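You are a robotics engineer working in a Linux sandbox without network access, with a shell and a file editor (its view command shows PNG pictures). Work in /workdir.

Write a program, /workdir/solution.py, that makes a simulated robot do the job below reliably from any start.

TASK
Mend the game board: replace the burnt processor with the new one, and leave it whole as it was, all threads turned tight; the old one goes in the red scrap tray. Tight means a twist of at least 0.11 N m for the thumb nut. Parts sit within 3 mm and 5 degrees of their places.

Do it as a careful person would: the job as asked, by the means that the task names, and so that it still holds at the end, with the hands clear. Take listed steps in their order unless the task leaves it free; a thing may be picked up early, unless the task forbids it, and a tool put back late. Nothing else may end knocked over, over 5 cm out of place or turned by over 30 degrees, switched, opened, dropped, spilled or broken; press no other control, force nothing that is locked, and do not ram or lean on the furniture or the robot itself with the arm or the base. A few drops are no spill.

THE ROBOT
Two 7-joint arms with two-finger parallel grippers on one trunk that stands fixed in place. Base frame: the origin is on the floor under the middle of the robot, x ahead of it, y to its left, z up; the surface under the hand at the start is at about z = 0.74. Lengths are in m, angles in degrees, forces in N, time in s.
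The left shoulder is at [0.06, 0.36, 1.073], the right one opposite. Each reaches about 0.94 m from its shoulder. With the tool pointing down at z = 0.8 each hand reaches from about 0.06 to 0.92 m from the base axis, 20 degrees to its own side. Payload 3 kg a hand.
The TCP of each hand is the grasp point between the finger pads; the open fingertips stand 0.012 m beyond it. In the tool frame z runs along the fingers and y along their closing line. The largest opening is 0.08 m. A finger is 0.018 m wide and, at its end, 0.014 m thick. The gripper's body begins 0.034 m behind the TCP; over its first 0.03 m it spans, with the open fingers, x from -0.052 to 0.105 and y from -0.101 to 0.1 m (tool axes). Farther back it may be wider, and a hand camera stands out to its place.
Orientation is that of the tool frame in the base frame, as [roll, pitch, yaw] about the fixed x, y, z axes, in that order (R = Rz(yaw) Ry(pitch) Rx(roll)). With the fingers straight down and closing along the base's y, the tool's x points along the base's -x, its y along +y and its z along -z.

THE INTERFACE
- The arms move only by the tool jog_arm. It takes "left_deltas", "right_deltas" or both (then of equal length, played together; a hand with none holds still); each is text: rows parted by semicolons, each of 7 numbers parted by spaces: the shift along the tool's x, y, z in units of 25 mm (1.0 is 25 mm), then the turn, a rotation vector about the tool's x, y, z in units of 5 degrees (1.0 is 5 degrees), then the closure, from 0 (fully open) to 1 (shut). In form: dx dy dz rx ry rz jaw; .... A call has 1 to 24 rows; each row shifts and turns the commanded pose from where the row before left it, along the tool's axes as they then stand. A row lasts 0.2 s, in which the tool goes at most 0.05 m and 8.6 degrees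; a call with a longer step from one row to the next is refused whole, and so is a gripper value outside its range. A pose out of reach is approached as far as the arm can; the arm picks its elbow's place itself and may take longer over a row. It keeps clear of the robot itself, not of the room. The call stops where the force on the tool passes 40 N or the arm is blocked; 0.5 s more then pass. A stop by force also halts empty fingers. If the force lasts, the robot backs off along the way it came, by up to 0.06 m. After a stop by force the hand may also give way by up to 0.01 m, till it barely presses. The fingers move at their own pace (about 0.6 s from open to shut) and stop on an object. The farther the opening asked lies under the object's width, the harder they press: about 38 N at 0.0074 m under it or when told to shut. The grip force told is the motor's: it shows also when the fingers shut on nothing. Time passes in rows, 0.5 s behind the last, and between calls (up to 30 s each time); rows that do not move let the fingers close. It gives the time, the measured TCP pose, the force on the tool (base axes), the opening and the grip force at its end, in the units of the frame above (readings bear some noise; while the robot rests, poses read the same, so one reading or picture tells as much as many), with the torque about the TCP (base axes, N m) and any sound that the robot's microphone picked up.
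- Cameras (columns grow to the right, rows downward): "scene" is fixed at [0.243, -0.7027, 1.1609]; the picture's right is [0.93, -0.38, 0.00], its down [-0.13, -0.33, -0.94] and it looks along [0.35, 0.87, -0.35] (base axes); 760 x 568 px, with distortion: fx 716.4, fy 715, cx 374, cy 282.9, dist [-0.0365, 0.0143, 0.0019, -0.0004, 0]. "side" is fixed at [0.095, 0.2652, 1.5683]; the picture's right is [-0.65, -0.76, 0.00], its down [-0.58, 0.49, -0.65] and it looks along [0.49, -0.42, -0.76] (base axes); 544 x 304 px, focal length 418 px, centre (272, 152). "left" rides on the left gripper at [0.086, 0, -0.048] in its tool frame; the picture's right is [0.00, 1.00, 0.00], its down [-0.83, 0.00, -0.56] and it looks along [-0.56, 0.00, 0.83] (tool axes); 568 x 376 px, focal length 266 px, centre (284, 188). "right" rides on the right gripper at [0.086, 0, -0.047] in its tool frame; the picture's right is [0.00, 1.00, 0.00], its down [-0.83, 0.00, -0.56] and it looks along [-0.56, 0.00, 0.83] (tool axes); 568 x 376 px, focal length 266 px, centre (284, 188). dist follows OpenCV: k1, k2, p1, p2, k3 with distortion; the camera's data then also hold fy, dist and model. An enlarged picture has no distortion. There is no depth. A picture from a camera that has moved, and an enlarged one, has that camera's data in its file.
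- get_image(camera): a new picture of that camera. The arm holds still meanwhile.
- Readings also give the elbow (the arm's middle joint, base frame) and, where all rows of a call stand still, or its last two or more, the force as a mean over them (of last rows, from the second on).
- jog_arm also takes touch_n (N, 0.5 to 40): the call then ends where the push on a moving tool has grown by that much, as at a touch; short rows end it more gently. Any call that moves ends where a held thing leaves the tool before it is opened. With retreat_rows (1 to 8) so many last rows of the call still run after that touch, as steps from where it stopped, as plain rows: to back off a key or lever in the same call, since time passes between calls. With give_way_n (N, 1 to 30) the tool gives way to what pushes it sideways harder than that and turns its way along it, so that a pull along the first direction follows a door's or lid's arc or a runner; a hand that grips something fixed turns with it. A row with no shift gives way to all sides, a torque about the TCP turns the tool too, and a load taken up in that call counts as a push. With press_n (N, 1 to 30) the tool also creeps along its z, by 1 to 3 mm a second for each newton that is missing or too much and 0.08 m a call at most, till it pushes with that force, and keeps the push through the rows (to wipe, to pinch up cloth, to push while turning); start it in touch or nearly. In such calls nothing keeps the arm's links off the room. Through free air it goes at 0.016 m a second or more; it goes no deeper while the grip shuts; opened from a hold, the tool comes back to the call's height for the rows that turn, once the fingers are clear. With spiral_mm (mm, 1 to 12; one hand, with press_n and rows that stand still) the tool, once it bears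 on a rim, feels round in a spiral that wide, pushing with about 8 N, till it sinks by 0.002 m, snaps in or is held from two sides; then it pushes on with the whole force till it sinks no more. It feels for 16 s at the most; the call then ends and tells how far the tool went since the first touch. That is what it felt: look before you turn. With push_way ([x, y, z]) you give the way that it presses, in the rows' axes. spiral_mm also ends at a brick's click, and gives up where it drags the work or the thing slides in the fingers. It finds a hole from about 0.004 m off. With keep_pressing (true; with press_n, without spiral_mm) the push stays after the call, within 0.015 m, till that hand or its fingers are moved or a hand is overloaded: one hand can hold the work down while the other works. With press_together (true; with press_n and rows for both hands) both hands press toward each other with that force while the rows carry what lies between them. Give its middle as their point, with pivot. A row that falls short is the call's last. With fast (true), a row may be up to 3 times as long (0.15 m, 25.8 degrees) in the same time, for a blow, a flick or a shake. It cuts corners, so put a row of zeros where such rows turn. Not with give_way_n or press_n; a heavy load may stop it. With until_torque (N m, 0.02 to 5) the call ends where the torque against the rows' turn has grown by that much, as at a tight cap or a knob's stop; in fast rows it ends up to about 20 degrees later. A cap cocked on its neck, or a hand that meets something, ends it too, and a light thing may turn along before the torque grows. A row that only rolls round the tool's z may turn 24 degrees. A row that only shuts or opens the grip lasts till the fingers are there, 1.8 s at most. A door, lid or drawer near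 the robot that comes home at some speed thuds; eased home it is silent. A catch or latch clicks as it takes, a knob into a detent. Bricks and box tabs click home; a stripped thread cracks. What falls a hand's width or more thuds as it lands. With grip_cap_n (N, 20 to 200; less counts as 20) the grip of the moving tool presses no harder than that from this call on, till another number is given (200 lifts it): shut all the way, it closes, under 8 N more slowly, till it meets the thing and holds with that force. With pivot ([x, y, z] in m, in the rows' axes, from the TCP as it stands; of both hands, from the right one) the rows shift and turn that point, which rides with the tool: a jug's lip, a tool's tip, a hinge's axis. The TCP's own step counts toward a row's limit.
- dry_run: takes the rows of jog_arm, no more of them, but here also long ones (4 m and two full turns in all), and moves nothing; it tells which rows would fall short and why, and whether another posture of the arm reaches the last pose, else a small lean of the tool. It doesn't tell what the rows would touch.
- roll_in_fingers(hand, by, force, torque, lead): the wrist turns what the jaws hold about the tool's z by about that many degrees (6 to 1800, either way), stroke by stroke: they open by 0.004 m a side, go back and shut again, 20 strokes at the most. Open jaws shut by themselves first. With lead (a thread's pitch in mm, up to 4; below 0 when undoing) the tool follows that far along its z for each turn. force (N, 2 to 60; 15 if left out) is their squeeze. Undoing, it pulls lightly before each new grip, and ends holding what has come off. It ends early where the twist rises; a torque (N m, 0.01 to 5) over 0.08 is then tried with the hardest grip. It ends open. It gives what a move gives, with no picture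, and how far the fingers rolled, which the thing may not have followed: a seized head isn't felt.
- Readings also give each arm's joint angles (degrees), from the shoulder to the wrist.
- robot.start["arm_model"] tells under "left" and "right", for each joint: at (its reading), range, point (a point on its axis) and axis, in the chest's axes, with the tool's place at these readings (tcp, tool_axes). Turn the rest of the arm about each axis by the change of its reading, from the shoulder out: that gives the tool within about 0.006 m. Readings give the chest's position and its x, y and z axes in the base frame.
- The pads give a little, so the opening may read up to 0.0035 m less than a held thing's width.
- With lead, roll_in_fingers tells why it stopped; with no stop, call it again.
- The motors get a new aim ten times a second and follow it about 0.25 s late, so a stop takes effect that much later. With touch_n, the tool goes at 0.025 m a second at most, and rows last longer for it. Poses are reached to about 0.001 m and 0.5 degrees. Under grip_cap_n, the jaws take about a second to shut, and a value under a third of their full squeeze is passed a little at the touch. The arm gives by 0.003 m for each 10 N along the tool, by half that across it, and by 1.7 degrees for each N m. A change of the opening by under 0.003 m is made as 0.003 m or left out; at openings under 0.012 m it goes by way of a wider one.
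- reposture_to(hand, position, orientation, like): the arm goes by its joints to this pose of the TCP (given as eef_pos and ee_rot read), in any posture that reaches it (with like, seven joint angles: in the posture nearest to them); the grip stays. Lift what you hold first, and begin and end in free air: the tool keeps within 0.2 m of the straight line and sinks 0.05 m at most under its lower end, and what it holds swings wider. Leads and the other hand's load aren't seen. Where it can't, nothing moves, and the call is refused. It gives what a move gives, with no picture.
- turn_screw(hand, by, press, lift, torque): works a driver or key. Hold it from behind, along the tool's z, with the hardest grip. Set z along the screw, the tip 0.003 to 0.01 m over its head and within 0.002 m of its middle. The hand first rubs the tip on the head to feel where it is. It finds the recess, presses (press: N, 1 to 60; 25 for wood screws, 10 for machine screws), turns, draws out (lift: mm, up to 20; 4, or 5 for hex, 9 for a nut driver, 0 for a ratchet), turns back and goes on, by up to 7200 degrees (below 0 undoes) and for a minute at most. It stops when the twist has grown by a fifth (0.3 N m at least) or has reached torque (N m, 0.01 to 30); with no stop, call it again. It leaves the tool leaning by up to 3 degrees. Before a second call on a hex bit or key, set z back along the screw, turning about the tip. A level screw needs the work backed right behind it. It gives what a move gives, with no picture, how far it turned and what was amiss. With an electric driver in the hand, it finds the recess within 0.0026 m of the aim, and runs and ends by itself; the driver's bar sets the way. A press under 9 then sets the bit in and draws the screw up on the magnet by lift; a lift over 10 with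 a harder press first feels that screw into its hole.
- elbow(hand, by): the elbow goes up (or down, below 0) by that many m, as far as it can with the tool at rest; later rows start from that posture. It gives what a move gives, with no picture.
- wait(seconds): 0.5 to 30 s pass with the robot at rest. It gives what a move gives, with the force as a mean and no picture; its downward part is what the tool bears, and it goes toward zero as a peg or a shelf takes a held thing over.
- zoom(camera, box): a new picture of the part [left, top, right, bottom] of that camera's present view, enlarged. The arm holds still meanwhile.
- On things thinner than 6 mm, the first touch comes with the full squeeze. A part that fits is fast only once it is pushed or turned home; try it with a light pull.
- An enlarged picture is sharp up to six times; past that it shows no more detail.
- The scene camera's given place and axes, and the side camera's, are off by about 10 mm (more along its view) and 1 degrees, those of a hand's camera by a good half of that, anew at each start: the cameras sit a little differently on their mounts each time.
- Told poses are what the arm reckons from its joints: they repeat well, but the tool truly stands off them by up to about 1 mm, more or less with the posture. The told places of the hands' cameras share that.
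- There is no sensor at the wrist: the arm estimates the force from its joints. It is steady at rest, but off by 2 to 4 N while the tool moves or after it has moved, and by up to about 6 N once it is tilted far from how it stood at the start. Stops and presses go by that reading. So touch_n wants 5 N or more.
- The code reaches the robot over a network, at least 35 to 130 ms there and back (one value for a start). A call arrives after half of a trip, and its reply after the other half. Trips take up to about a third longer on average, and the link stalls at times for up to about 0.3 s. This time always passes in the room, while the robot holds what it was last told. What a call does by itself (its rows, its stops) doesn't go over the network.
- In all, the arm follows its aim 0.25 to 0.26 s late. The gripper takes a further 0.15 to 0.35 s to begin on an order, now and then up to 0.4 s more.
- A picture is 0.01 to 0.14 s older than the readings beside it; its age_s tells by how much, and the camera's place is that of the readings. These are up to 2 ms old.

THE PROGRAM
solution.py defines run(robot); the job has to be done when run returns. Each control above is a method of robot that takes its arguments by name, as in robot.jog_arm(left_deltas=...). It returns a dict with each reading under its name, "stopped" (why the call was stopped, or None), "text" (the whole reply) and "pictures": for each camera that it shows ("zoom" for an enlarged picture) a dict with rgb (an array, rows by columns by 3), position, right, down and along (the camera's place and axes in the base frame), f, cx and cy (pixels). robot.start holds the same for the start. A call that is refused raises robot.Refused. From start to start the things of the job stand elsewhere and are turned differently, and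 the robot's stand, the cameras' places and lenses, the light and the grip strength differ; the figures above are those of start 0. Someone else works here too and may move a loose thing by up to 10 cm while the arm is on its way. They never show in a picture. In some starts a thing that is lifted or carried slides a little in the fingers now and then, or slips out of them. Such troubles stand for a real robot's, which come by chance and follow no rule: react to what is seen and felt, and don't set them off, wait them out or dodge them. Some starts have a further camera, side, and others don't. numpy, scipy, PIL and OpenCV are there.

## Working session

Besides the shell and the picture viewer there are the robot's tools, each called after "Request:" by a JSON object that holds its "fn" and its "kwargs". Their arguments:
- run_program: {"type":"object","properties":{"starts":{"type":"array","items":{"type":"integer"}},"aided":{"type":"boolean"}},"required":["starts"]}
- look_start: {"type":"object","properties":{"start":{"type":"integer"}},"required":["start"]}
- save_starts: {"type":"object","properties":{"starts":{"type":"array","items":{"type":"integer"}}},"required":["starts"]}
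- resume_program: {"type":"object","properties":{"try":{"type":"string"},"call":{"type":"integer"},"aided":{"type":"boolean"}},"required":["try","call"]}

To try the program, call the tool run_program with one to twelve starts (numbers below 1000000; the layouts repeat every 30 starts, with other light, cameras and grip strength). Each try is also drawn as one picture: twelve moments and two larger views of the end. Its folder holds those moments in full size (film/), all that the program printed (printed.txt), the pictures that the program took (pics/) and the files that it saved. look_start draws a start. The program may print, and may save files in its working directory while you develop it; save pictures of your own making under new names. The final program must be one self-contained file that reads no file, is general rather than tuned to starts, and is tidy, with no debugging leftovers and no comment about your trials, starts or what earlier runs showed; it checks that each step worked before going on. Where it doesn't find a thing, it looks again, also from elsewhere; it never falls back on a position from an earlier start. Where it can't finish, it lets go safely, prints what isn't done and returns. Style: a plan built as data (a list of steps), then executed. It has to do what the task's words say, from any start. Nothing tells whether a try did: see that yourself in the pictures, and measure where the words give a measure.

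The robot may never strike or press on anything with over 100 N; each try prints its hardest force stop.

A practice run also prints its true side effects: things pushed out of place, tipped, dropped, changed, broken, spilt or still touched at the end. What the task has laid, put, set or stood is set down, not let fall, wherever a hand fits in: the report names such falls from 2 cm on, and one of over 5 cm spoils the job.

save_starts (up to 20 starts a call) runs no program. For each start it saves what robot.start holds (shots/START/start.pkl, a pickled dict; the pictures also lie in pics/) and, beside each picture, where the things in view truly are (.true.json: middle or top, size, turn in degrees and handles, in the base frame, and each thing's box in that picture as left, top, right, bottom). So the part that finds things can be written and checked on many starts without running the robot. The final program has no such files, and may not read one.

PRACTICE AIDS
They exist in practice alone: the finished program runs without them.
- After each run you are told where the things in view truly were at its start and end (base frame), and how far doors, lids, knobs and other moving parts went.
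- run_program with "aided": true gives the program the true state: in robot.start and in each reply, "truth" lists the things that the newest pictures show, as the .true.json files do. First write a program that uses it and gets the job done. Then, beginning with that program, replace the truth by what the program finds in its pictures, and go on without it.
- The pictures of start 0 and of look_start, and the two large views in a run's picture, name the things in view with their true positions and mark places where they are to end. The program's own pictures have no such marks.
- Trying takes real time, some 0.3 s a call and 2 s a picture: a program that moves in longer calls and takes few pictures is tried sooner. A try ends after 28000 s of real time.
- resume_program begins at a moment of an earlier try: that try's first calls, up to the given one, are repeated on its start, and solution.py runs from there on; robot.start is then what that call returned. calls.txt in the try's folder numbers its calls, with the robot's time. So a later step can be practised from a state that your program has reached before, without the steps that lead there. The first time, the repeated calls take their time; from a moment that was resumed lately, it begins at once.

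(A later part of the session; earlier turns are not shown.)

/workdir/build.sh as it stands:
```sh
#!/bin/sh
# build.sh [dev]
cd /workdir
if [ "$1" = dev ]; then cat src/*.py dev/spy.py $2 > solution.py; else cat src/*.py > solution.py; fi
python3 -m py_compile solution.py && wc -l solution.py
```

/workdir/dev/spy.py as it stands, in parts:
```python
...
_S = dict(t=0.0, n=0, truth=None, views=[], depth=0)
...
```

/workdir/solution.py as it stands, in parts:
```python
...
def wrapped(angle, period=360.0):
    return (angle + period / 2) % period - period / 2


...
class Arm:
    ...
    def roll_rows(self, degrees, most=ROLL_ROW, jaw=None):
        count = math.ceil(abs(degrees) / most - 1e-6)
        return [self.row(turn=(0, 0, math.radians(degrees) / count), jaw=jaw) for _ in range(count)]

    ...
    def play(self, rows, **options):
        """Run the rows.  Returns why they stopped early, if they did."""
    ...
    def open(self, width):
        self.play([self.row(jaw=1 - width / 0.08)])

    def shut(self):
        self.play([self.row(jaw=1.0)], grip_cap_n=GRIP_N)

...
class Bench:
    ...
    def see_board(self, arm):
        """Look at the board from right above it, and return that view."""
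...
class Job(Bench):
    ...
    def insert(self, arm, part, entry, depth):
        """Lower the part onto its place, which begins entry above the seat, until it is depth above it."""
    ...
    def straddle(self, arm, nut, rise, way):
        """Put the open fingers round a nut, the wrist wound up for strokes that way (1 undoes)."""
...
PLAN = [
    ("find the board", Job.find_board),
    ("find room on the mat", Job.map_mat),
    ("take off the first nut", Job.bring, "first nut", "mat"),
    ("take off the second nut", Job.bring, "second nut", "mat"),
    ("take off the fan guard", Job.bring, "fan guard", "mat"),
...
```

Request:
{"fn": "run_program", "kwargs": {"starts": [231,212,235,237,220,225,226,229,210,233,238,217]}}

```text
start 231: the program ran to its end; ended at 872 s after 531 calls; force stops 0; side effects: none; picture: runs/029_start231/film.png
truly, at the start (base frame, m): game board middle [0.457, -0.155, 0.776], turned -93.0 degrees; heat sink middle [0.458, -0.135, 0.775], turned -93.0 degrees; cooling fan middle [0.458, -0.135, 0.792], turned -93.0 degrees; fan guard middle [0.458, -0.135, 0.803], turned -93.0 degrees; new processor middle [0.545, -0.406, 0.756], turned -58.0 degrees; thumb nut middle [0.44, -0.114, 0.811], turned -93.0 degrees; thumb nut middle [0.477, -0.157, 0.811], turned -93.0 degrees; game scrap top [0.553, 0.116, 0.744], turned -78.0 degrees; pink spares tray middle [0.545, -0.406, 0.755], turned -58.0 degrees; red scrap tray middle [0.553, 0.116, 0.755], turned -78.0 degrees; game board leaflet middle [0.739, -0.238, 0.873], turned -88.0 degrees; orange t-shirt middle [0.599, -0.63, 0.77], its own corners (two of the hem, then the upper outer ends) [[0.521, -0.609, 0.742], [0.588, -0.659, 0.745], [0.586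, -0.715, 0.741], [0.543, -0.541, 0.741]], the middle of its top edge [0.696, -0.655, 0.749], 18% lying open
truly, at the end (base frame, m): game board middle [0.453, -0.156, 0.776], turned -93.0 degrees; heat sink middle [0.453, -0.135, 0.775], turned -92.0 degrees; cooling fan middle [0.454, -0.135, 0.792], turned -92.0 degrees; fan guard middle [0.454, -0.135, 0.802], turned -92.0 degrees; new processor middle [0.454, -0.135, 0.761], turned -93.0 degrees; thumb nut middle [0.435, -0.115, 0.811], turned -104.0 degrees; thumb nut middle [0.473, -0.157, 0.811], turned 168.0 degrees; burnt processor middle [0.553, 0.115, 0.748], turned -78.0 degrees; game scrap top [0.553, 0.116, 0.744], turned -78.0 degrees; orange t-shirt middle [0.599, -0.63, 0.77], its own corners (two of the hem, then the upper outer ends) [[0.521, -0.609, 0.742], [0.588, -0.659, 0.745], [0.586, -0.715, 0.741], [0.543, -0.541, 0.741]], the middle of its top edge [0.696, -0.655, 0.749], 18% lying open; teal handheld middle [0.52, 0.56, 0.749], turned 0.0 degrees; yellow cloth middle [0.589, 0.387, 0.756], its own corners [[0.565, 0.455, 0.741], [0.514, 0.372, 0.741], [0.644, 0.267, 0.741], [0.684, 0.445, 0.741]], 34% lying open; pink spares tray middle [0.545, -0.406, 0.755], turned -58.0 degrees; brown mailer right lid wing middle [0.547, 0.704, 0.741], turned to 0.0 degrees (shut 90.0, open 0.0); game board leaflet middle [0.739, -0.238, 0.873], turned -88.0 degrees; brown mailer lid middle [0.546, 0.81, 0.741], turned to -0.0 degrees (shut 90.0, open 0.0)
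truly, parts that move: brown mailer right lid wing turns from 90 (shut) to 0 (open) degrees: 0 at the start, 0 to 0 on the way, 0 at the end; brown mailer right back ear turns from 90 (shut) to 0 (open) degrees: 0 at the start, 0 to 0 on the way, 0 at the end; brown mailer right inner wall turns from 90 (shut) to 0 (open) degrees: 0 at the start, 0 to 0 on the way, 0 at the end; brown mailer right wall top turns from 90 (shut) to 0 (open) degrees: 0 at the start, 0 to 0 on the way, 0 at the end; brown mailer right outer wall turns from 90 (shut) to 0 (open) degrees: -0 at the start, -0 to -0 on the way, -0 at the end; brown mailer lid turns from 90 (shut) to 0 (open) degrees: -0 at the start, -0 to -0 on the way, -0 at the end
The board is mended.

start 212: the program ran to its end; ended at 816 s after 512 calls; force stops 0; side effects: none; picture: runs/029_start212/film.png
truly, at the start (base frame, m): game board middle [0.517, 0.112, 0.776], turned -56.0 degrees; heat sink middle [0.506, 0.129, 0.775], turned -56.0 degrees; cooling fan middle [0.506, 0.129, 0.792], turned -56.0 degrees; fan guard middle [0.506, 0.129, 0.803], turned -56.0 degrees; new processor middle [0.548, -0.217, 0.756], turned -111.0 degrees; thumb nut middle [0.478, 0.134, 0.811], turned -56.0 degrees; thumb nut middle [0.534, 0.124, 0.811], turned -56.0 degrees; burnt processor middle [0.506, 0.129, 0.761], turned -56.0 degrees; game scrap top [0.565, 0.336, 0.744], turned -100.0 degrees; pink spares tray middle [0.548, -0.217, 0.755], turned -111.0 degrees; red scrap tray middle [0.565, 0.336, 0.755], turned -100.0 degrees; yellow cloth middle [0.59, 0.536, 0.756], its own corners [[0.565, 0.605, 0.741], [0.514, 0.522, 0.741], [0.644, 0.417, 0.741], [0.684, 0.595, 0.741]],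 34% lying open; orange t-shirt middle [0.598, -0.48, 0.77], its own corners (two of the hem, then the upper outer ends) [[0.521, -0.46, 0.742], [0.588, -0.509, 0.745], [0.586, -0.566, 0.741], [0.543, -0.391, 0.741]], the middle of its top edge [0.696, -0.505, 0.749], 18% lying open; game board leaflet middle [0.837, 0.139, 0.873], turned -86.0 degrees
truly, at the end (base frame, m): game board middle [0.517, 0.113, 0.776], turned -56.0 degrees; heat sink middle [0.505, 0.129, 0.774], turned -56.0 degrees; cooling fan middle [0.506, 0.129, 0.792], turned -56.0 degrees; fan guard middle [0.505, 0.129, 0.802], turned -55.0 degrees; new processor middle [0.505, 0.129, 0.761], turned -56.0 degrees; thumb nut middle [0.477, 0.135, 0.811], turned -172.0 degrees; thumb nut middle [0.533, 0.124, 0.811], turned 121.0 degrees; burnt processor middle [0.566, 0.336, 0.748], turned -102.0 degrees; game scrap top [0.565, 0.336, 0.744], turned -100.0 degrees; orange t-shirt middle [0.598, -0.48, 0.77], its own corners (two of the hem, then the upper outer ends) [[0.521, -0.46, 0.742], [0.588, -0.509, 0.745], [0.586, -0.566, 0.741], [0.543, -0.391, 0.741]], the middle of its top edge [0.696, -0.505, 0.749], 18% lying open; yellow cloth middle [0.59, 0.536, 0.756], its own corners [[0.565, 0.605, 0.741], [0.514, 0.522, 0.741], [0.644, 0.417, 0.741], [0.684, 0.595, 0.741]], 34% lying open; red scrap tray middle [0.565, 0.336, 0.755], turned -100.0 degrees; teal handheld middle [0.52, 0.71, 0.749], turned 0.0 degrees; pink spares tray middle [0.548, -0.217, 0.755], turned -111.0 degrees; brown mailer right inner wall middle [0.376, 0.769, 0.741], turned to 0.0 degrees (shut 90.0, open 0.0); brown mailer right lid wing middle [0.547, 0.854, 0.741], turned to 0.0 degrees (shut 90.0, open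 0.0)
truly, parts that move: brown mailer right inner wall turns from 90 (shut) to 0 (open) degrees: 0 at the start, 0 to 0 on the way, 0 at the end; brown mailer right lid wing turns from 90 (shut) to 0 (open) degrees: 0 at the start, 0 to 0 on the way, 0 at the end; brown mailer right back ear turns from 90 (shut) to 0 (open) degrees: 0 at the start, 0 to 0 on the way, 0 at the end
The board is mended.

start 235: the program ran to its end; ended at 935 s after 583 calls; force stops 0; side effects: none; picture: runs/029_start235/film.png
truly, at the start (base frame, m): game board middle [0.488, -0.122, 0.776], turned -32.0 degrees; heat sink middle [0.471, -0.112, 0.775], turned -32.0 degrees; cooling fan middle [0.471, -0.112, 0.792], turned -32.0 degrees; fan guard middle [0.471, -0.112, 0.803], turned -32.0 degrees; new processor middle [0.605, -0.356, 0.756], turned -85.0 degrees; thumb nut middle [0.443, -0.118, 0.811], turned -32.0 degrees; thumb nut middle [0.499, -0.106, 0.811], turned -32.0 degrees; burnt processor middle [0.471, -0.112, 0.761], turned -32.0 degrees; game scrap top [0.601, 0.23, 0.744], turned -94.0 degrees; pink spares tray middle [0.605, -0.356, 0.755], turned -85.0 degrees; orange t-shirt middle [0.649, -0.58, 0.77], its own corners (two of the hem, then the upper outer ends) [[0.571, -0.559, 0.742], [0.638, -0.609, 0.745], [0.636, -0.665, 0.741], [0.593, -0.491, 0.741]], the middle of its top edge [0.746, -0.605, 0.749], 18% lying open; red scrap tray middle [0.601, 0.23, 0.755], turned -94.0 degrees; game board leaflet middle [0.857, -0.098, 0.873], turned -79.0 degrees
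truly, at the end (base frame, m): game board middle [0.487, -0.122, 0.776], turned -32.0 degrees; heat sink middle [0.47, -0.111, 0.774], turned -32.0 degrees; cooling fan middle [0.47, -0.111, 0.792], turned -33.0 degrees; fan guard middle [0.469, -0.111, 0.802], turned -32.0 degrees; new processor middle [0.47, -0.112, 0.761], turned -33.0 degrees; thumb nut middle [0.443, -0.118, 0.811], turned -163.0 degrees; thumb nut middle [0.498, -0.105, 0.811], turned 120.0 degrees; burnt processor middle [0.599, 0.233, 0.748], turned -66.0 degrees; game scrap top [0.601, 0.23, 0.744], turned -94.0 degrees; orange t-shirt middle [0.649, -0.58, 0.77], its own corners (two of the hem, then the upper outer ends) [[0.571, -0.559, 0.742], [0.638, -0.609, 0.745], [0.636, -0.665, 0.741], [0.593, -0.491, 0.741]], the middle of its top edge [0.746, -0.605, 0.749], 18% lying open; yellow cloth middle [0.639, 0.437, 0.756], its own corners [[0.615, 0.505, 0.741], [0.564, 0.422, 0.741], [0.694, 0.317, 0.741], [0.734, 0.495, 0.741]], 34% lying open; pink spares tray middle [0.605, -0.356, 0.755], turned -85.0 degrees; red scrap tray middle [0.601, 0.23, 0.755], turned -94.0 degrees
truly, parts that move: brown mailer right inner wall turns from 90 (shut) to 0 (open) degrees: 0 at the start, 0 to 0 on the way, 0 at the end; brown mailer right outer wall turns from 90 (shut) to 0 (open) degrees: -0 at the start, -0 to -0 on the way, -0 at the end
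  trouble: the burnt processor slipped out of the hand
The board is mended.

start 237: the program ran to its end; ended at 885 s after 587 calls; force stops 0; side effects: none; picture: runs/029_start237/film.png
truly, at the start (base frame, m): game board middle [0.659, 0.109, 0.776], turned -42.0 degrees; heat sink middle [0.644, 0.123, 0.775], turned -41.0 degrees; cooling fan middle [0.644, 0.123, 0.792], turned -41.0 degrees; fan guard middle [0.644, 0.123, 0.803], turned -41.0 degrees; new processor middle [0.661, -0.209, 0.756], turned -100.0 degrees; thumb nut middle [0.616, 0.121, 0.811], turned -42.0 degrees; thumb nut middle [0.673, 0.124, 0.811], turned -42.0 degrees; burnt processor middle [0.644, 0.123, 0.761], turned -42.0 degrees; game scrap top [0.636, 0.355, 0.744], turned -83.0 degrees; pink spares tray middle [0.661, -0.209, 0.755], turned -100.0 degrees; red scrap tray middle [0.636, 0.355, 0.755], turned -83.0 degrees; yellow cloth middle [0.689, 0.537, 0.756], its own corners [[0.665, 0.605, 0.741], [0.614, 0.522, 0.741], [0.744, 0.417, 0.741], [0.784, 0.595, 0.741]], 34% lying open; orange t-shirt middle [0.699, -0.48, 0.77], its own corners (two of the hem, then the upper outer ends) [[0.621, -0.459, 0.742], [0.688, -0.509, 0.745], [0.686, -0.565, 0.741], [0.643, -0.391, 0.741]], the middle of its top edge [0.796, -0.505, 0.749], 18% lying open
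truly, at the end (base frame, m): game board middle [0.658, 0.11, 0.776], turned -41.0 degrees; heat sink middle [0.643, 0.122, 0.775], turned -41.0 degrees; cooling fan middle [0.643, 0.123, 0.792], turned -41.0 degrees; fan guard middle [0.643, 0.122, 0.802], turned -41.0 degrees; new processor middle [0.643, 0.122, 0.761], turned -41.0 degrees; thumb nut middle [0.614, 0.121, 0.811], turned 82.0 degrees; thumb nut middle [0.671, 0.125, 0.811], turned 102.0 degrees; burnt processor middle [0.635, 0.355, 0.748], turned -84.0 degrees; game scrap top [0.636, 0.355, 0.744], turned -83.0 degrees; orange t-shirt middle [0.699, -0.48, 0.77], its own corners (two of the hem, then the upper outer ends) [[0.621, -0.459, 0.742], [0.688, -0.509, 0.745], [0.686, -0.565, 0.741], [0.643, -0.391, 0.741]], the middle of its top edge [0.796, -0.505, 0.749], 18% lying open; yellow cloth middle [0.689, 0.537, 0.756], its own corners [[0.665, 0.605, 0.741], [0.614, 0.522, 0.741], [0.744, 0.417, 0.741], [0.784, 0.595, 0.741]], 34% lying open; red scrap tray middle [0.636, 0.355, 0.755], turned -83.0 degrees; teal handheld middle [0.62, 0.71, 0.749], turned 0.0 degrees; brown mailer right inner wall middle [0.476, 0.77, 0.741], turned to 0.0 degrees (shut 90.0, open 0.0); pink spares tray middle [0.661, -0.209, 0.755], turned -100.0 degrees; brown mailer right back ear middle [0.56, 0.843, 0.741], turned to 0.0 degrees (shut 90.0, open 0.0)
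truly, parts that move: brown mailer right inner wall turns from 90 (shut) to 0 (open) degrees: 0 at the start, 0 to 0 on the way, 0 at the end; brown mailer right back ear turns from 90 (shut) to 0 (open) degrees: 0 at the start, 0 to 0 on the way, 0 at the end; brown mailer right outer wall turns from 90 (shut) to 0 (open) degrees: -0 at the start, -0 to -0 on the way, -0 at the end; brown mailer right wall top turns from 90 (shut) to 0 (open) degrees: 0 at the start, 0 to 0 on the way, 0 at the end
  trouble: the fan slipped out of the hand
  trouble: the first nut has shifted in the fingers
The board is mended.

start 220: the program ran to its end; ended at 942 s after 580 calls; force stops 0; side effects: none; picture: runs/029_start220/film.png
truly, at the start (base frame, m): game board middle [0.496, 0.055, 0.776], turned -144.0 degrees; heat sink middle [0.512, 0.066, 0.775], turned -144.0 degrees; cooling fan middle [0.512, 0.067, 0.792], turned -144.0 degrees; fan guard middle [0.513, 0.067, 0.803], turned -144.0 degrees; new processor middle [0.605, -0.261, 0.756], turned -77.0 degrees; thumb nut middle [0.517, 0.094, 0.811], turned -144.0 degrees; thumb nut middle [0.508, 0.038, 0.811], turned -144.0 degrees; burnt processor middle [0.512, 0.066, 0.761], turned -144.0 degrees; game scrap top [0.601, 0.296, 0.744], turned -89.0 degrees; red scrap tray middle [0.601, 0.296, 0.755], turned -89.0 degrees; pink spares tray middle [0.605, -0.261, 0.755], turned -77.0 degrees; yellow cloth middle [0.639, 0.537, 0.756], its own corners [[0.615, 0.605, 0.741], [0.564, 0.522, 0.741], [0.694, 0.417, 0.741], [0.734, 0.595, 0.741]], 34% lying open; game board leaflet middle [0.875, 0.019, 0.873], turned -99.0 degrees; orange t-shirt middle [0.649, -0.48, 0.77],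 its own corners (two of the hem, then the upper outer ends) [[0.571, -0.459, 0.742], [0.638, -0.509, 0.745], [0.636, -0.565, 0.741], [0.593, -0.391, 0.741]], the middle of its top edge [0.746, -0.505, 0.749], 18% lying open
truly, at the end (base frame, m): game board middle [0.493, 0.055, 0.776], turned -143.0 degrees; heat sink middle [0.509, 0.068, 0.774], turned -143.0 degrees; cooling fan middle [0.508, 0.068, 0.792], turned -144.0 degrees; fan guard middle [0.509, 0.068, 0.802], turned -144.0 degrees; new processor middle [0.509, 0.068, 0.761], turned -144.0 degrees; thumb nut middle [0.513, 0.095, 0.811], turned 58.0 degrees; thumb nut middle [0.505, 0.039, 0.811], turned -79.0 degrees; burnt processor middle [0.601, 0.297, 0.748], turned -90.0 degrees; game scrap top [0.601, 0.296, 0.744], turned -89.0 degrees; orange t-shirt middle [0.649, -0.48, 0.77], its own corners (two of the hem, then the upper outer ends) [[0.571, -0.459, 0.742], [0.638, -0.509, 0.745], [0.636, -0.565, 0.741], [0.593, -0.391, 0.741]], the middle of its top edge [0.746, -0.505, 0.749], 18% lying open; yellow cloth middle [0.639, 0.537, 0.756], its own corners [[0.615, 0.605, 0.741], [0.564, 0.522, 0.741], [0.694, 0.417, 0.741], [0.734, 0.595, 0.741]], 34% lying open; teal handheld middle [0.57, 0.71, 0.749], turned 0.0 degrees; red scrap tray middle [0.601, 0.296, 0.755], turned -89.0 degrees; pink spares tray middle [0.605, -0.261, 0.755], turned -77.0 degrees; brown mailer right inner wall middle [0.426, 0.77, 0.741], turned to 0.0 degrees (shut 90.0, open 0.0); brown mailer right back ear middle [0.51, 0.843, 0.741], turned to 0.0 degrees (shut 90.0, open 0.0)
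truly, parts that move: brown mailer right inner wall turns from 90 (shut) to 0 (open) degrees: 0 at the start, 0 to 0 on the way, 0 at the end; brown mailer right back ear turns from 90 (shut) to 0 (open) degrees: 0 at the start, 0 to 0 on the way, 0 at the end; brown mailer right lid wing turns from 90 (shut) to 0 (open) degrees: 0 at the start, 0 to 0 on the way, 0 at the end; brown mailer right outer wall turns from 90 (shut) to 0 (open) degrees: -0 at the start, -0 to -0 on the way, -0 at the end
The board is mended.

start 225: the program ran to its end; ended at 873 s after 537 calls; force stops 0; side effects: none; picture: runs/029_start225/film.png
truly, at the start (base frame, m): game board middle [0.729, 0.084, 0.776], turned -79.0 degrees; heat sink middle [0.726, 0.104, 0.775], turned -79.0 degrees; cooling fan middle [0.725, 0.104, 0.792], turned -79.0 degrees; fan guard middle [0.725, 0.104, 0.803], turned -79.0 degrees; new processor middle [0.707, -0.226, 0.756], turned -62.0 degrees; thumb nut middle [0.702, 0.12, 0.811], turned -79.0 degrees; thumb nut middle [0.749, 0.088, 0.811], turned -79.0 degrees; burnt processor middle [0.726, 0.104, 0.761], turned -79.0 degrees; game scrap top [0.722, 0.294, 0.744], turned -62.0 degrees; pink spares tray middle [0.707, -0.226, 0.755], turned -62.0 degrees; red scrap tray middle [0.722, 0.294, 0.755], turned -62.0 degrees; orange t-shirt middle [0.749, -0.48, 0.77], its own corners (two of the hem, then the upper outer ends) [[0.671, -0.459, 0.742], [0.738, -0.509, 0.745], [0.736, -0.565, 0.741], [0.693, -0.391, 0.741]], the middle of its top edge [0.846, -0.505, 0.749], 18% lying open; game board leaflet middle [0.952, -0.078, 0.873], turned -86.0 degrees
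truly, at the end (base frame, m): game board middle [0.728, 0.084, 0.776], turned -78.0 degrees; heat sink middle [0.724, 0.104, 0.775], turned -79.0 degrees; cooling fan middle [0.725, 0.105, 0.792], turned -79.0 degrees; fan guard middle [0.724, 0.104, 0.802], turned -79.0 degrees; new processor middle [0.725, 0.104, 0.761], turned -79.0 degrees; thumb nut middle [0.701, 0.119, 0.811], turned -16.0 degrees; thumb nut middle [0.748, 0.088, 0.811], turned 62.0 degrees; burnt processor middle [0.722, 0.292, 0.748], turned -65.0 degrees; game scrap top [0.722, 0.294, 0.744], turned -62.0 degrees; orange t-shirt middle [0.749, -0.48, 0.77], its own corners (two of the hem, then the upper outer ends) [[0.671, -0.459, 0.742], [0.738, -0.509, 0.745], [0.736, -0.565, 0.741], [0.693, -0.391, 0.741]], the middle of its top edge [0.846, -0.505, 0.749], 18% lying open; yellow cloth middle [0.739, 0.537, 0.756], its own corners [[0.715, 0.605, 0.741], [0.664, 0.522, 0.741], [0.794, 0.417, 0.741], [0.834, 0.595, 0.741]], 34% lying open; red scrap tray middle [0.722, 0.294, 0.755], turned -62.0 degrees; pink spares tray middle [0.707, -0.226, 0.755], turned -62.0 degrees
truly, parts that move: brown mailer right inner wall turns from 90 (shut) to 0 (open) degrees: 0 at the start, 0 to 0 on the way, 0 at the end; brown mailer right outer wall turns from 90 (shut) to 0 (open) degrees: -0 at the start, -0 to -0 on the way, -0 at the end
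The board is mended.

start 226: the program ran to its end; ended at 870 s after 573 calls; force stops 0; side effects: none; picture: runs/029_start226/film.png
truly, at the start (base frame, m): game board middle [0.557, 0.12, 0.776], turned -54.0 degrees; heat sink middle [0.545, 0.136, 0.775], turned -54.0 degrees; cooling fan middle [0.545, 0.136, 0.792], turned -53.0 degrees; fan guard middle [0.544, 0.136, 0.803], turned -53.0 degrees; new processor middle [0.613, -0.146, 0.756], turned -111.0 degrees; thumb nut middle [0.517, 0.14, 0.811], turned -54.0 degrees; thumb nut middle [0.573, 0.131, 0.811], turned -54.0 degrees; burnt processor middle [0.545, 0.136, 0.761], turned -54.0 degrees; game scrap top [0.603, 0.357, 0.744], turned -99.0 degrees; pink spares tray middle [0.613, -0.146, 0.755], turned -111.0 degrees; red scrap tray middle [0.603, 0.357, 0.755], turned -99.0 degrees; yellow cloth middle [0.64, 0.586, 0.756], its own corners [[0.615, 0.655, 0.741], [0.564, 0.572, 0.741], [0.694, 0.467, 0.741], [0.734, 0.645, 0.741]], 34% lying open; game board leaflet middle [0.857, 0.17, 0.873], turned -80.0 degrees; orange t-shirt middle [0.648, -0.43, 0.77], its own corners (two of the hem, then the upper outer ends) [[0.571, -0.41, 0.742], [0.638, -0.459, 0.745], [0.636, -0.516, 0.741], [0.593, -0.341, 0.741]], the middle of its top edge [0.746, -0.455, 0.749], 18% lying open
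truly, at the end (base frame, m): game board middle [0.556, 0.119, 0.776], turned -54.0 degrees; heat sink middle [0.543, 0.135, 0.775], turned -54.0 degrees; cooling fan middle [0.544, 0.135, 0.792], turned -54.0 degrees; fan guard middle [0.544, 0.135, 0.802], turned -53.0 degrees; new processor middle [0.544, 0.135, 0.761], turned -54.0 degrees; thumb nut middle [0.516, 0.14, 0.811], turned -52.0 degrees; thumb nut middle [0.572, 0.131, 0.811], turned 99.0 degrees; burnt processor middle [0.605, 0.357, 0.748], turned -96.0 degrees; game scrap top [0.603, 0.357, 0.744], turned -99.0 degrees; orange t-shirt middle [0.648, -0.43, 0.77], its own corners (two of the hem, then the upper outer ends) [[0.571, -0.41, 0.742], [0.638, -0.459, 0.745], [0.636, -0.516, 0.741], [0.593, -0.341, 0.741]], the middle of its top edge [0.746, -0.455, 0.749], 18% lying open; yellow cloth middle [0.64, 0.586, 0.756], its own corners [[0.615, 0.655, 0.741], [0.564, 0.572, 0.741], [0.694, 0.467, 0.741], [0.734, 0.645, 0.741]], 34% lying open; red scrap tray middle [0.603, 0.357, 0.755], turned -99.0 degrees; teal handheld middle [0.57, 0.76, 0.749], turned 0.0 degrees; brown mailer right inner wall middle [0.426, 0.819, 0.741], turned to 0.0 degrees (shut 90.0, open 0.0); brown mailer right wall top middle [0.426, 0.852, 0.741], turned to 0.0 degrees (shut 90.0, open 0.0)
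truly, parts that move: brown mailer right inner wall turns from 90 (shut) to 0 (open) degrees: 0 at the start, 0 to 0 on the way, 0 at the end; brown mailer right wall top turns from 90 (shut) to 0 (open) degrees: 0 at the start, 0 to 0 on the way, 0 at the end
  trouble: the new processor slipped out of the hand
The board is mended.

start 229: the program ran to its end; ended at 899 s after 559 calls; force stops 0; side effects: none; picture: runs/029_start229/film.png
truly, at the start (base frame, m): game board middle [0.661, -0.08, 0.776], turned -68.0 degrees; heat sink middle [0.654, -0.061, 0.775], turned -68.0 degrees; cooling fan middle [0.653, -0.061, 0.792], turned -68.0 degrees; fan guard middle [0.653, -0.061, 0.803], turned -68.0 degrees; new processor middle [0.744, -0.309, 0.756], turned -84.0 degrees; thumb nut middle [0.628, -0.05, 0.811], turned -68.0 degrees; thumb nut middle [0.68, -0.073, 0.811], turned -68.0 degrees; burnt processor middle [0.654, -0.061, 0.761], turned -68.0 degrees; game scrap top [0.771, 0.215, 0.744], turned -81.0 degrees; red scrap tray middle [0.771, 0.215, 0.755], turned -81.0 degrees; yellow cloth middle [0.789, 0.437, 0.756], its own corners [[0.765, 0.505, 0.741], [0.714, 0.422, 0.741], [0.844, 0.317, 0.741], [0.884, 0.495, 0.741]], 34% lying open; pink spares tray middle [0.744, -0.309, 0.755], turned -84.0 degrees
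truly, at the end (base frame, m): game board middle [0.659, -0.081, 0.776], turned -67.0 degrees; heat sink middle [0.652, -0.062, 0.775], turned -68.0 degrees; cooling fan middle [0.652, -0.063, 0.792], turned -67.0 degrees; fan guard middle [0.651, -0.062, 0.802], turned -67.0 degrees; new processor middle [0.651, -0.063, 0.761], turned -68.0 degrees; thumb nut middle [0.626, -0.052, 0.811], turned 4.0 degrees; thumb nut middle [0.678, -0.073, 0.811], turned -55.0 degrees; burnt processor middle [0.771, 0.215, 0.748], turned -83.0 degrees; game scrap top [0.771, 0.215, 0.744], turned -81.0 degrees; brown mailer right inner wall middle [0.576, 0.67, 0.741], turned to 0.0 degrees (shut 90.0, open 0.0); teal handheld middle [0.72, 0.61, 0.749], turned 0.0 degrees; brown mailer right wall top middle [0.576, 0.702, 0.741], turned to 0.0 degrees (shut 90.0, open 0.0); orange t-shirt middle [0.799, -0.58, 0.77], its own corners (two of the hem, then the upper outer ends) [[0.721, -0.559, 0.742], [0.788, -0.609, 0.745], [0.786, -0.665, 0.741], [0.743, -0.491, 0.741]], the middle of its top edge [0.896, -0.605, 0.749], 18% lying open; yellow cloth middle [0.789, 0.437, 0.756], its own corners [[0.765, 0.505, 0.741], [0.714, 0.422, 0.741], [0.844, 0.317, 0.741], [0.884, 0.495, 0.741]], 34% lying open; brown mailer right outer wall middle [0.576, 0.735, 0.741], turned to -0.0 degrees (shut 90.0, open 0.0); brown mailer right back ear middle [0.66, 0.743, 0.741], turned to 0.0 degrees (shut 90.0, open 0.0)
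truly, parts that move: brown mailer right inner wall turns from 90 (shut) to 0 (open) degrees: 0 at the start, 0 to 0 on the way, 0 at the end; brown mailer right wall top turns from 90 (shut) to 0 (open) degrees: 0 at the start, 0 to 0 on the way, 0 at the end; brown mailer right outer wall turns from 90 (shut) to 0 (open) degrees: -0 at the start, -0 to -0 on the way, -0 at the end; brown mailer right back ear turns from 90 (shut) to 0 (open) degrees: 0 at the start, 0 to 0 on the way, 0 at the end; brown mailer right front ear turns from 90 (shut) to 0 (open) degrees: -0 at the start, -0 to -0 on the way, -0 at the end
  trouble: the grip missed the second nut
The board is mended.

start 210: the program ran to its end; ended at 841 s after 536 calls; force stops 0; side effects: none; picture: runs/029_start210/film.png
truly, at the start (base frame, m): game board middle [0.487, -0.018, 0.776], turned -90.0 degrees; heat sink middle [0.487, 0.002, 0.775], turned -90.0 degrees; cooling fan middle [0.486, 0.002, 0.792], turned -90.0 degrees; fan guard middle [0.486, 0.003, 0.803], turned -90.0 degrees; new processor middle [0.6, -0.255, 0.756], turned -66.0 degrees; thumb nut middle [0.467, 0.022, 0.811], turned -90.0 degrees; thumb nut middle [0.507, -0.018, 0.811], turned -90.0 degrees; burnt processor middle [0.487, 0.002, 0.761], turned -90.0 degrees; game scrap top [0.587, 0.248, 0.744], turned -109.0 degrees; red scrap tray middle [0.587, 0.248, 0.755], turned -109.0 degrees; pink spares tray middle [0.6, -0.255, 0.755], turned -66.0 degrees; game board leaflet middle [0.824, -0.03, 0.873], turned -78.0 degrees; yellow cloth middle [0.64, 0.486, 0.756], its own corners [[0.615, 0.555, 0.741], [0.564, 0.472, 0.741], [0.694, 0.367, 0.741], [0.734, 0.545, 0.741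]], 34% lying open; orange t-shirt middle [0.648, -0.53, 0.77], its own corners (two of the hem, then the upper outer ends) [[0.571, -0.51, 0.742], [0.638, -0.559, 0.745], [0.636, -0.616, 0.741], [0.593, -0.441, 0.741]], the middle of its top edge [0.746, -0.555, 0.749], 18% lying open
truly, at the end (base frame, m): game board middle [0.485, -0.016, 0.776], turned -89.0 degrees; heat sink middle [0.484, 0.004, 0.775], turned -89.0 degrees; cooling fan middle [0.485, 0.003, 0.792], turned -89.0 degrees; fan guard middle [0.485, 0.004, 0.802], turned -89.0 degrees; new processor middle [0.485, 0.004, 0.761], turned -89.0 degrees; thumb nut middle [0.464, 0.023, 0.811], turned 140.0 degrees; thumb nut middle [0.505, -0.016, 0.811], turned 172.0 degrees; burnt processor middle [0.588, 0.249, 0.748], turned -109.0 degrees; game scrap top [0.587, 0.248, 0.744], turned -109.0 degrees; orange t-shirt middle [0.648, -0.53, 0.77], its own corners (two of the hem, then the upper outer ends) [[0.571, -0.51, 0.742], [0.638, -0.559, 0.745], [0.636, -0.616, 0.741], [0.593, -0.441, 0.741]], the middle of its top edge [0.746, -0.555, 0.749], 18% lying open; yellow cloth middle [0.64, 0.486, 0.756], its own corners [[0.615, 0.555, 0.741], [0.564, 0.472, 0.741], [0.694, 0.367, 0.741], [0.734, 0.545, 0.741]], 34% lying open; teal handheld middle [0.57, 0.66, 0.749], turned 0.0 degrees; brown mailer right inner wall middle [0.426, 0.719, 0.741], turned to 0.0 degrees (shut 90.0, open 0.0); pink spares tray middle [0.6, -0.255, 0.755], turned -66.0 degrees; red scrap tray middle [0.587, 0.248, 0.755], turned -109.0 degrees; brown mailer right wall top middle [0.426, 0.752, 0.741], turned to 0.0 degrees (shut 90.0, open 0.0)
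truly, parts that move: brown mailer right inner wall turns from 90 (shut) to 0 (open) degrees: 0 at the start, 0 to 0 on the way, 0 at the end; brown mailer right wall top turns from 90 (shut) to 0 (open) degrees: 0 at the start, 0 to 0 on the way, 0 at the end; brown mailer right back ear turns from 90 (shut) to 0 (open) degrees: 0 at the start, 0 to 0 on the way, 0 at the end; brown mailer right lid wing turns from 90 (shut) to 0 (open) degrees: 0 at the start, 0 to 0 on the way, 0 at the end
The board is mended.

start 233: the program ran to its end; ended at 896 s after 562 calls; force stops 0; side effects: none; picture: runs/029_start233/film.png
truly, at the start (base frame, m): game board middle [0.662, 0.104, 0.776], turned -93.0 degrees; heat sink middle [0.663, 0.124, 0.775], turned -93.0 degrees; cooling fan middle [0.663, 0.124, 0.792], turned -93.0 degrees; fan guard middle [0.663, 0.124, 0.803], turned -93.0 degrees; new processor middle [0.614, -0.184, 0.756], turned -68.0 degrees; thumb nut middle [0.644, 0.145, 0.811], turned -93.0 degrees; thumb nut middle [0.682, 0.103, 0.811], turned -93.0 degrees; burnt processor middle [0.663, 0.124, 0.761], turned -93.0 degrees; game scrap top [0.593, 0.312, 0.744], turned -104.0 degrees; pink spares tray middle [0.614, -0.184, 0.755], turned -68.0 degrees; red scrap tray middle [0.593, 0.312, 0.755], turned -104.0 degrees; orange t-shirt middle [0.649, -0.43, 0.77], its own corners (two of the hem, then the upper outer ends) [[0.571, -0.409, 0.742], [0.638, -0.459, 0.745], [0.636, -0.515, 0.741], [0.593, -0.341, 0.741]], the middle of its top edge [0.746, -0.455, 0.749], 18% lying open; yellow cloth middle [0.639, 0.587, 0.756], its own corners [[0.615, 0.655, 0.741], [0.564, 0.572, 0.741], [0.694, 0.467,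 0.741], [0.734, 0.645, 0.741]], 34% lying open
truly, at the end (base frame, m): game board middle [0.66, 0.105, 0.776], turned -93.0 degrees; heat sink middle [0.66, 0.125, 0.775], turned -92.0 degrees; cooling fan middle [0.661, 0.126, 0.792], turned -92.0 degrees; fan guard middle [0.661, 0.125, 0.802], turned -92.0 degrees; new processor middle [0.66, 0.125, 0.761], turned -93.0 degrees; thumb nut middle [0.642, 0.146, 0.811], turned -58.0 degrees; thumb nut middle [0.68, 0.104, 0.811], turned 22.0 degrees; burnt processor middle [0.595, 0.311, 0.748], turned -103.0 degrees; game scrap top [0.593, 0.312, 0.744], turned -104.0 degrees; orange t-shirt middle [0.649, -0.43, 0.77], its own corners (two of the hem, then the upper outer ends) [[0.571, -0.409, 0.742], [0.638, -0.459, 0.745], [0.636, -0.515, 0.741], [0.593, -0.341, 0.741]], the middle of its top edge [0.746, -0.455, 0.749], 18% lying open; yellow cloth middle [0.639, 0.587, 0.756], its own corners [[0.615, 0.655, 0.741], [0.564, 0.572, 0.741], [0.694, 0.467, 0.741], [0.734, 0.645, 0.741]], 34% lying open; red scrap tray middle [0.593, 0.312, 0.755], turned -104.0 degrees; pink spares tray middle [0.614, -0.184, 0.755], turned -68.0 degrees
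truly, parts that move: brown mailer right inner wall turns from 90 (shut) to 0 (open) degrees: 0 at the start, 0 to 0 on the way, 0 at the end
  trouble: the first nut has shifted in the fingers
The board is mended.

start 238: the program ran to its end; ended at 860 s after 556 calls; force stops 0; side effects: none; picture: runs/029_start238/film.png
truly, at the start (base frame, m): game board middle [0.618, 0.107, 0.776], turned -73.0 degrees; heat sink middle [0.612, 0.126, 0.775], turned -73.0 degrees; cooling fan middle [0.612, 0.126, 0.792], turned -73.0 degrees; fan guard middle [0.612, 0.126, 0.803], turned -73.0 degrees; new processor middle [0.606, -0.268, 0.756], turned -114.0 degrees; thumb nut middle [0.587, 0.139, 0.811], turned -73.0 degrees; thumb nut middle [0.637, 0.113, 0.811], turned -73.0 degrees; game scrap top [0.591, 0.356, 0.744], turned -85.0 degrees; red scrap tray middle [0.591, 0.356, 0.755], turned -85.0 degrees; pink spares tray middle [0.606, -0.268, 0.755], turned -114.0 degrees; yellow cloth middle [0.64, 0.536, 0.756], its own corners [[0.615, 0.605, 0.741], [0.564, 0.522, 0.741], [0.694, 0.417, 0.741], [0.734, 0.595, 0.741]], 34% lying open
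truly, at the end (base frame, m): game board middle [0.615, 0.107, 0.776], turned -72.0 degrees; heat sink middle [0.609, 0.126, 0.775], turned -72.0 degrees; cooling fan middle [0.61, 0.127, 0.792], turned -72.0 degrees; fan guard middle [0.61, 0.126, 0.802], turned -72.0 degrees; new processor middle [0.609, 0.127, 0.761], turned -73.0 degrees; thumb nut middle [0.584, 0.139, 0.811], turned 149.0 degrees; thumb nut middle [0.634, 0.113, 0.811], turned 37.0 degrees; burnt processor middle [0.592, 0.356, 0.748], turned -84.0 degrees; game scrap top [0.591, 0.356, 0.744], turned -85.0 degrees; orange t-shirt middle [0.648, -0.48, 0.77], its own corners (two of the hem, then the upper outer ends) [[0.571, -0.46, 0.742], [0.638, -0.509, 0.745], [0.636, -0.566, 0.741], [0.593, -0.391, 0.741]], the middle of its top edge [0.746, -0.505, 0.749], 18% lying open; yellow cloth middle [0.64, 0.536, 0.756], its own corners [[0.615, 0.605, 0.741], [0.564, 0.522, 0.741], [0.694, 0.417, 0.741], [0.734, 0.595, 0.741]], 34% lying open; red scrap tray middle [0.591, 0.356, 0.755], turned -85.0 degrees; pink spares tray middle [0.606, -0.268, 0.755], turned -114.0 degrees
truly, parts that move: brown mailer right inner wall turns from 90 (shut) to 0 (open) degrees: 0 at the start, 0 to 0 on the way, 0 at the end; brown mailer right wall top turns from 90 (shut) to 0 (open) degrees: 0 at the start, 0 to 0 on the way, 0 at the end
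  trouble: the grip missed the fan
The board is mended.

start 217: the program ran to its end; ended at 832 s after 533 calls; force stops 0; side effects: none; picture: runs/029_start217/film.png
truly, at the start (base frame, m): game board middle [0.592, 0.072, 0.776], turned -81.0 degrees; heat sink middle [0.589, 0.092, 0.775], turned -81.0 degrees; cooling fan middle [0.589, 0.092, 0.792], turned -81.0 degrees; fan guard middle [0.589, 0.092, 0.803], turned -81.0 degrees; new processor middle [0.555, -0.31, 0.756], turned -120.0 degrees; thumb nut middle [0.566, 0.108, 0.811], turned -81.0 degrees; thumb nut middle [0.612, 0.075, 0.811], turned -81.0 degrees; game scrap top [0.541, 0.271, 0.744], turned -79.0 degrees; red scrap tray middle [0.541, 0.271, 0.755], turned -79.0 degrees; yellow cloth middle [0.589, 0.487, 0.756], its own corners [[0.565, 0.555, 0.741], [0.514, 0.472, 0.741], [0.644, 0.367, 0.741], [0.684, 0.545, 0.741]], 34% lying open; pink spares tray middle [0.555, -0.31, 0.755], turned -120.0 degrees; game board leaflet middle [0.801, -0.044, 0.873], turned -90.0 degrees; teal handheld middle [0.52, 0.66, 0.749], turned 0.0 degrees; orange t-shirt middle [0.599, -0.53, 0.77], its own corners (two of the hem, then the upper outer ends) [[0.521, -0.509, 0.742], [0.588, -0.559, 0.745], [0.586, -0.615, 0.741], [0.543, -0.441, 0.741]], the middle of its top edge [0.696, -0.555, 0.749], 18% lying open
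truly, at the end (base frame, m): game board middle [0.59, 0.074, 0.776], turned -80.0 degrees; heat sink middle [0.587, 0.094, 0.775], turned -81.0 degrees; cooling fan middle [0.587, 0.094, 0.792], turned -81.0 degrees; fan guard middle [0.586, 0.093, 0.802], turned -80.0 degrees; new processor middle [0.586, 0.093, 0.761], turned -81.0 degrees; thumb nut middle [0.563, 0.11, 0.811], turned -108.0 degrees; thumb nut middle [0.609, 0.077, 0.811], turned 37.0 degrees; burnt processor middle [0.541, 0.27, 0.748], turned -78.0 degrees; game scrap top [0.541, 0.271, 0.744], turned -79.0 degrees; orange t-shirt middle [0.599, -0.53, 0.77], its own corners (two of the hem, then the upper outer ends) [[0.521, -0.509, 0.742], [0.588, -0.559, 0.745], [0.586, -0.615, 0.741], [0.543, -0.441, 0.741]], the middle of its top edge [0.696, -0.555, 0.749], 18% lying open; yellow cloth middle [0.589, 0.487, 0.756], its own corners [[0.565, 0.555, 0.741], [0.514, 0.472, 0.741], [0.644, 0.367, 0.741], [0.684, 0.545, 0.741]], 34% lying open; teal handheld middle [0.52, 0.66, 0.749], turned 0.0 degrees; pink spares tray middle [0.555, -0.31, 0.755], turned -120.0 degrees; red scrap tray middle [0.541, 0.271, 0.755], turned -79.0 degrees; brown mailer right inner wall middle [0.376, 0.719, 0.741], turned to 0.0 degrees (shut 90.0, open 0.0); brown mailer right lid wing middle [0.547, 0.804, 0.741], turned to 0.0 degrees (shut 90.0, open 0.0)
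truly, parts that move: brown mailer right inner wall turns from 90 (shut) to 0 (open) degrees: 0 at the start, 0 to 0 on the way, 0 at the end; brown mailer right lid wing turns from 90 (shut) to 0 (open) degrees: 0 at the start, 0 to 0 on the way, 0 at the end; brown mailer right back ear turns from 90 (shut) to 0 (open) degrees: 0 at the start, 0 to 0 on the way, 0 at the end
The board is mended.
```

View /workdir/runs/029_start237/film.png

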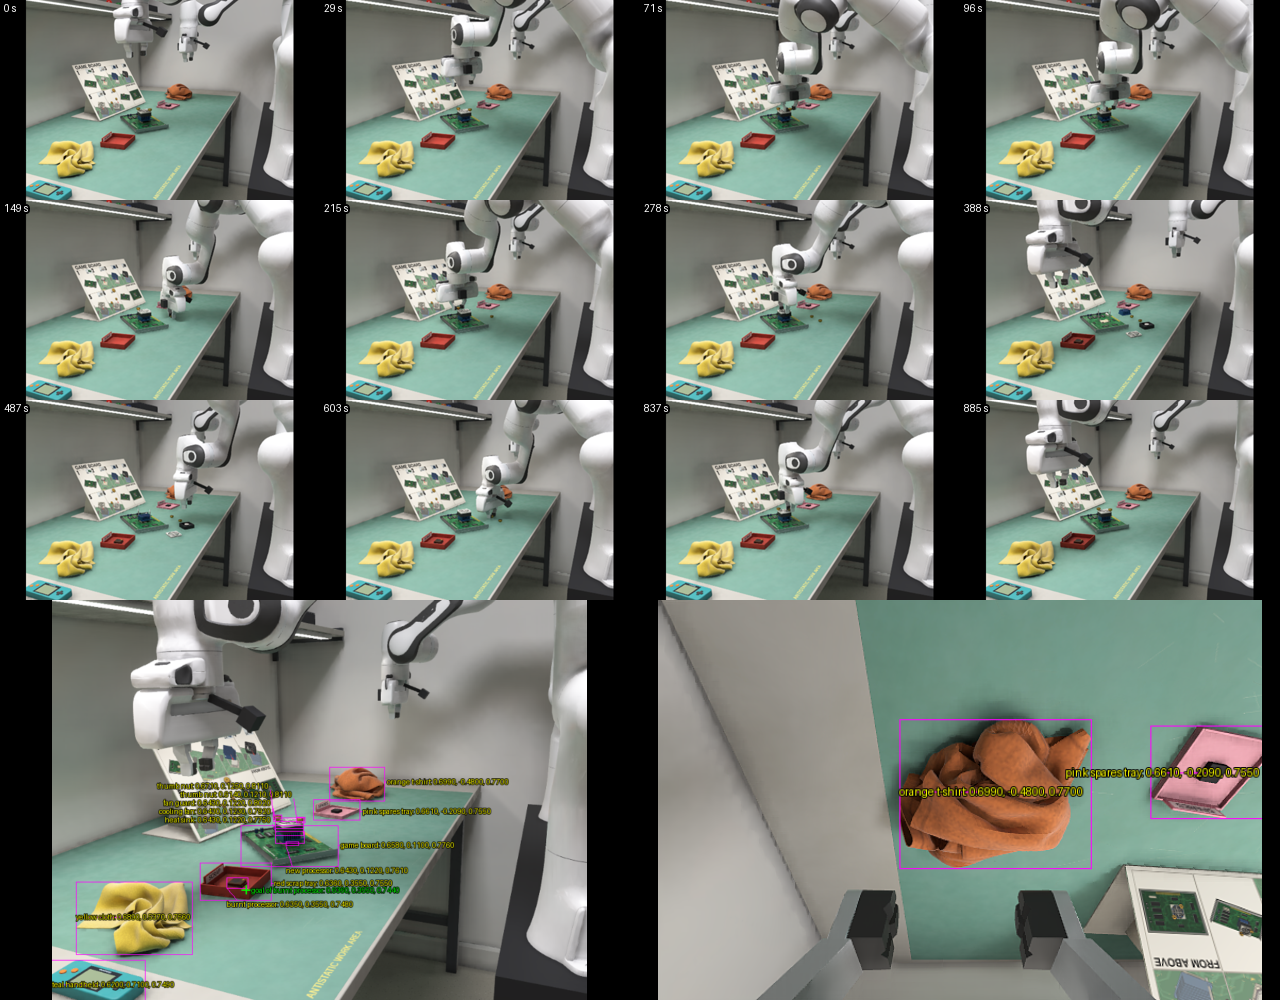

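```bash
cd /workdir; cp solution.py dev/final_029.py
cat > dev/probe_tight.py <<'EOF'


# ======================= development only: measure the nuts' tightness after the job
def _yaw_true(job, arm, nut):
    job.see_board(arm)
    tr = _S["truth"]; tr = tr["things"] if isinstance(tr, dict) else tr
    at = (job.board @ nut.seat)[:2, 3]
    return min((t for t in tr if t["name"] == "thumb nut"), key=lambda t: math.dist(t["centre"][:2], at))["yaw"]
def _probe(job):
    arm = job.active
    for way, label in ((-1, "on"), (1, "off")):
        for name in ("first nut", "second nut"):
            nut = job.parts[name]
            y0 = _yaw_true(job, arm, nut)
            job.straddle(arm, nut, 0.0, way)
            arm.shut()
            # one step takes up the joints' friction; then small steps, read at rest
            series = []
            base = job.robot.wait(seconds=0.5)[arm.side + "_moment"][2]
            stop = arm.play(arm.roll_rows(way * 60, 2.5), until_torque=0.11)
            m = job.robot.wait(seconds=0.5)[arm.side + "_moment"][2]
            arm.open(nut.opening)
            free = job.robot.wait(seconds=0.5)[arm.side + "_moment"][2]
            y1 = _yaw_true(job, arm, nut)
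            print("probe", label, name, "nut turned %+.0f" % wrapped(y1 - y0), "M before %.2f held %.2f released %.2f" % (base, m, free), (stop or "no stop")[:18])
PLAN.insert(len(PLAN) - 1, ("probe", _probe))
EOF
./build.sh dev dev/probe_tight.py
```

```text
1855 solution.py
```

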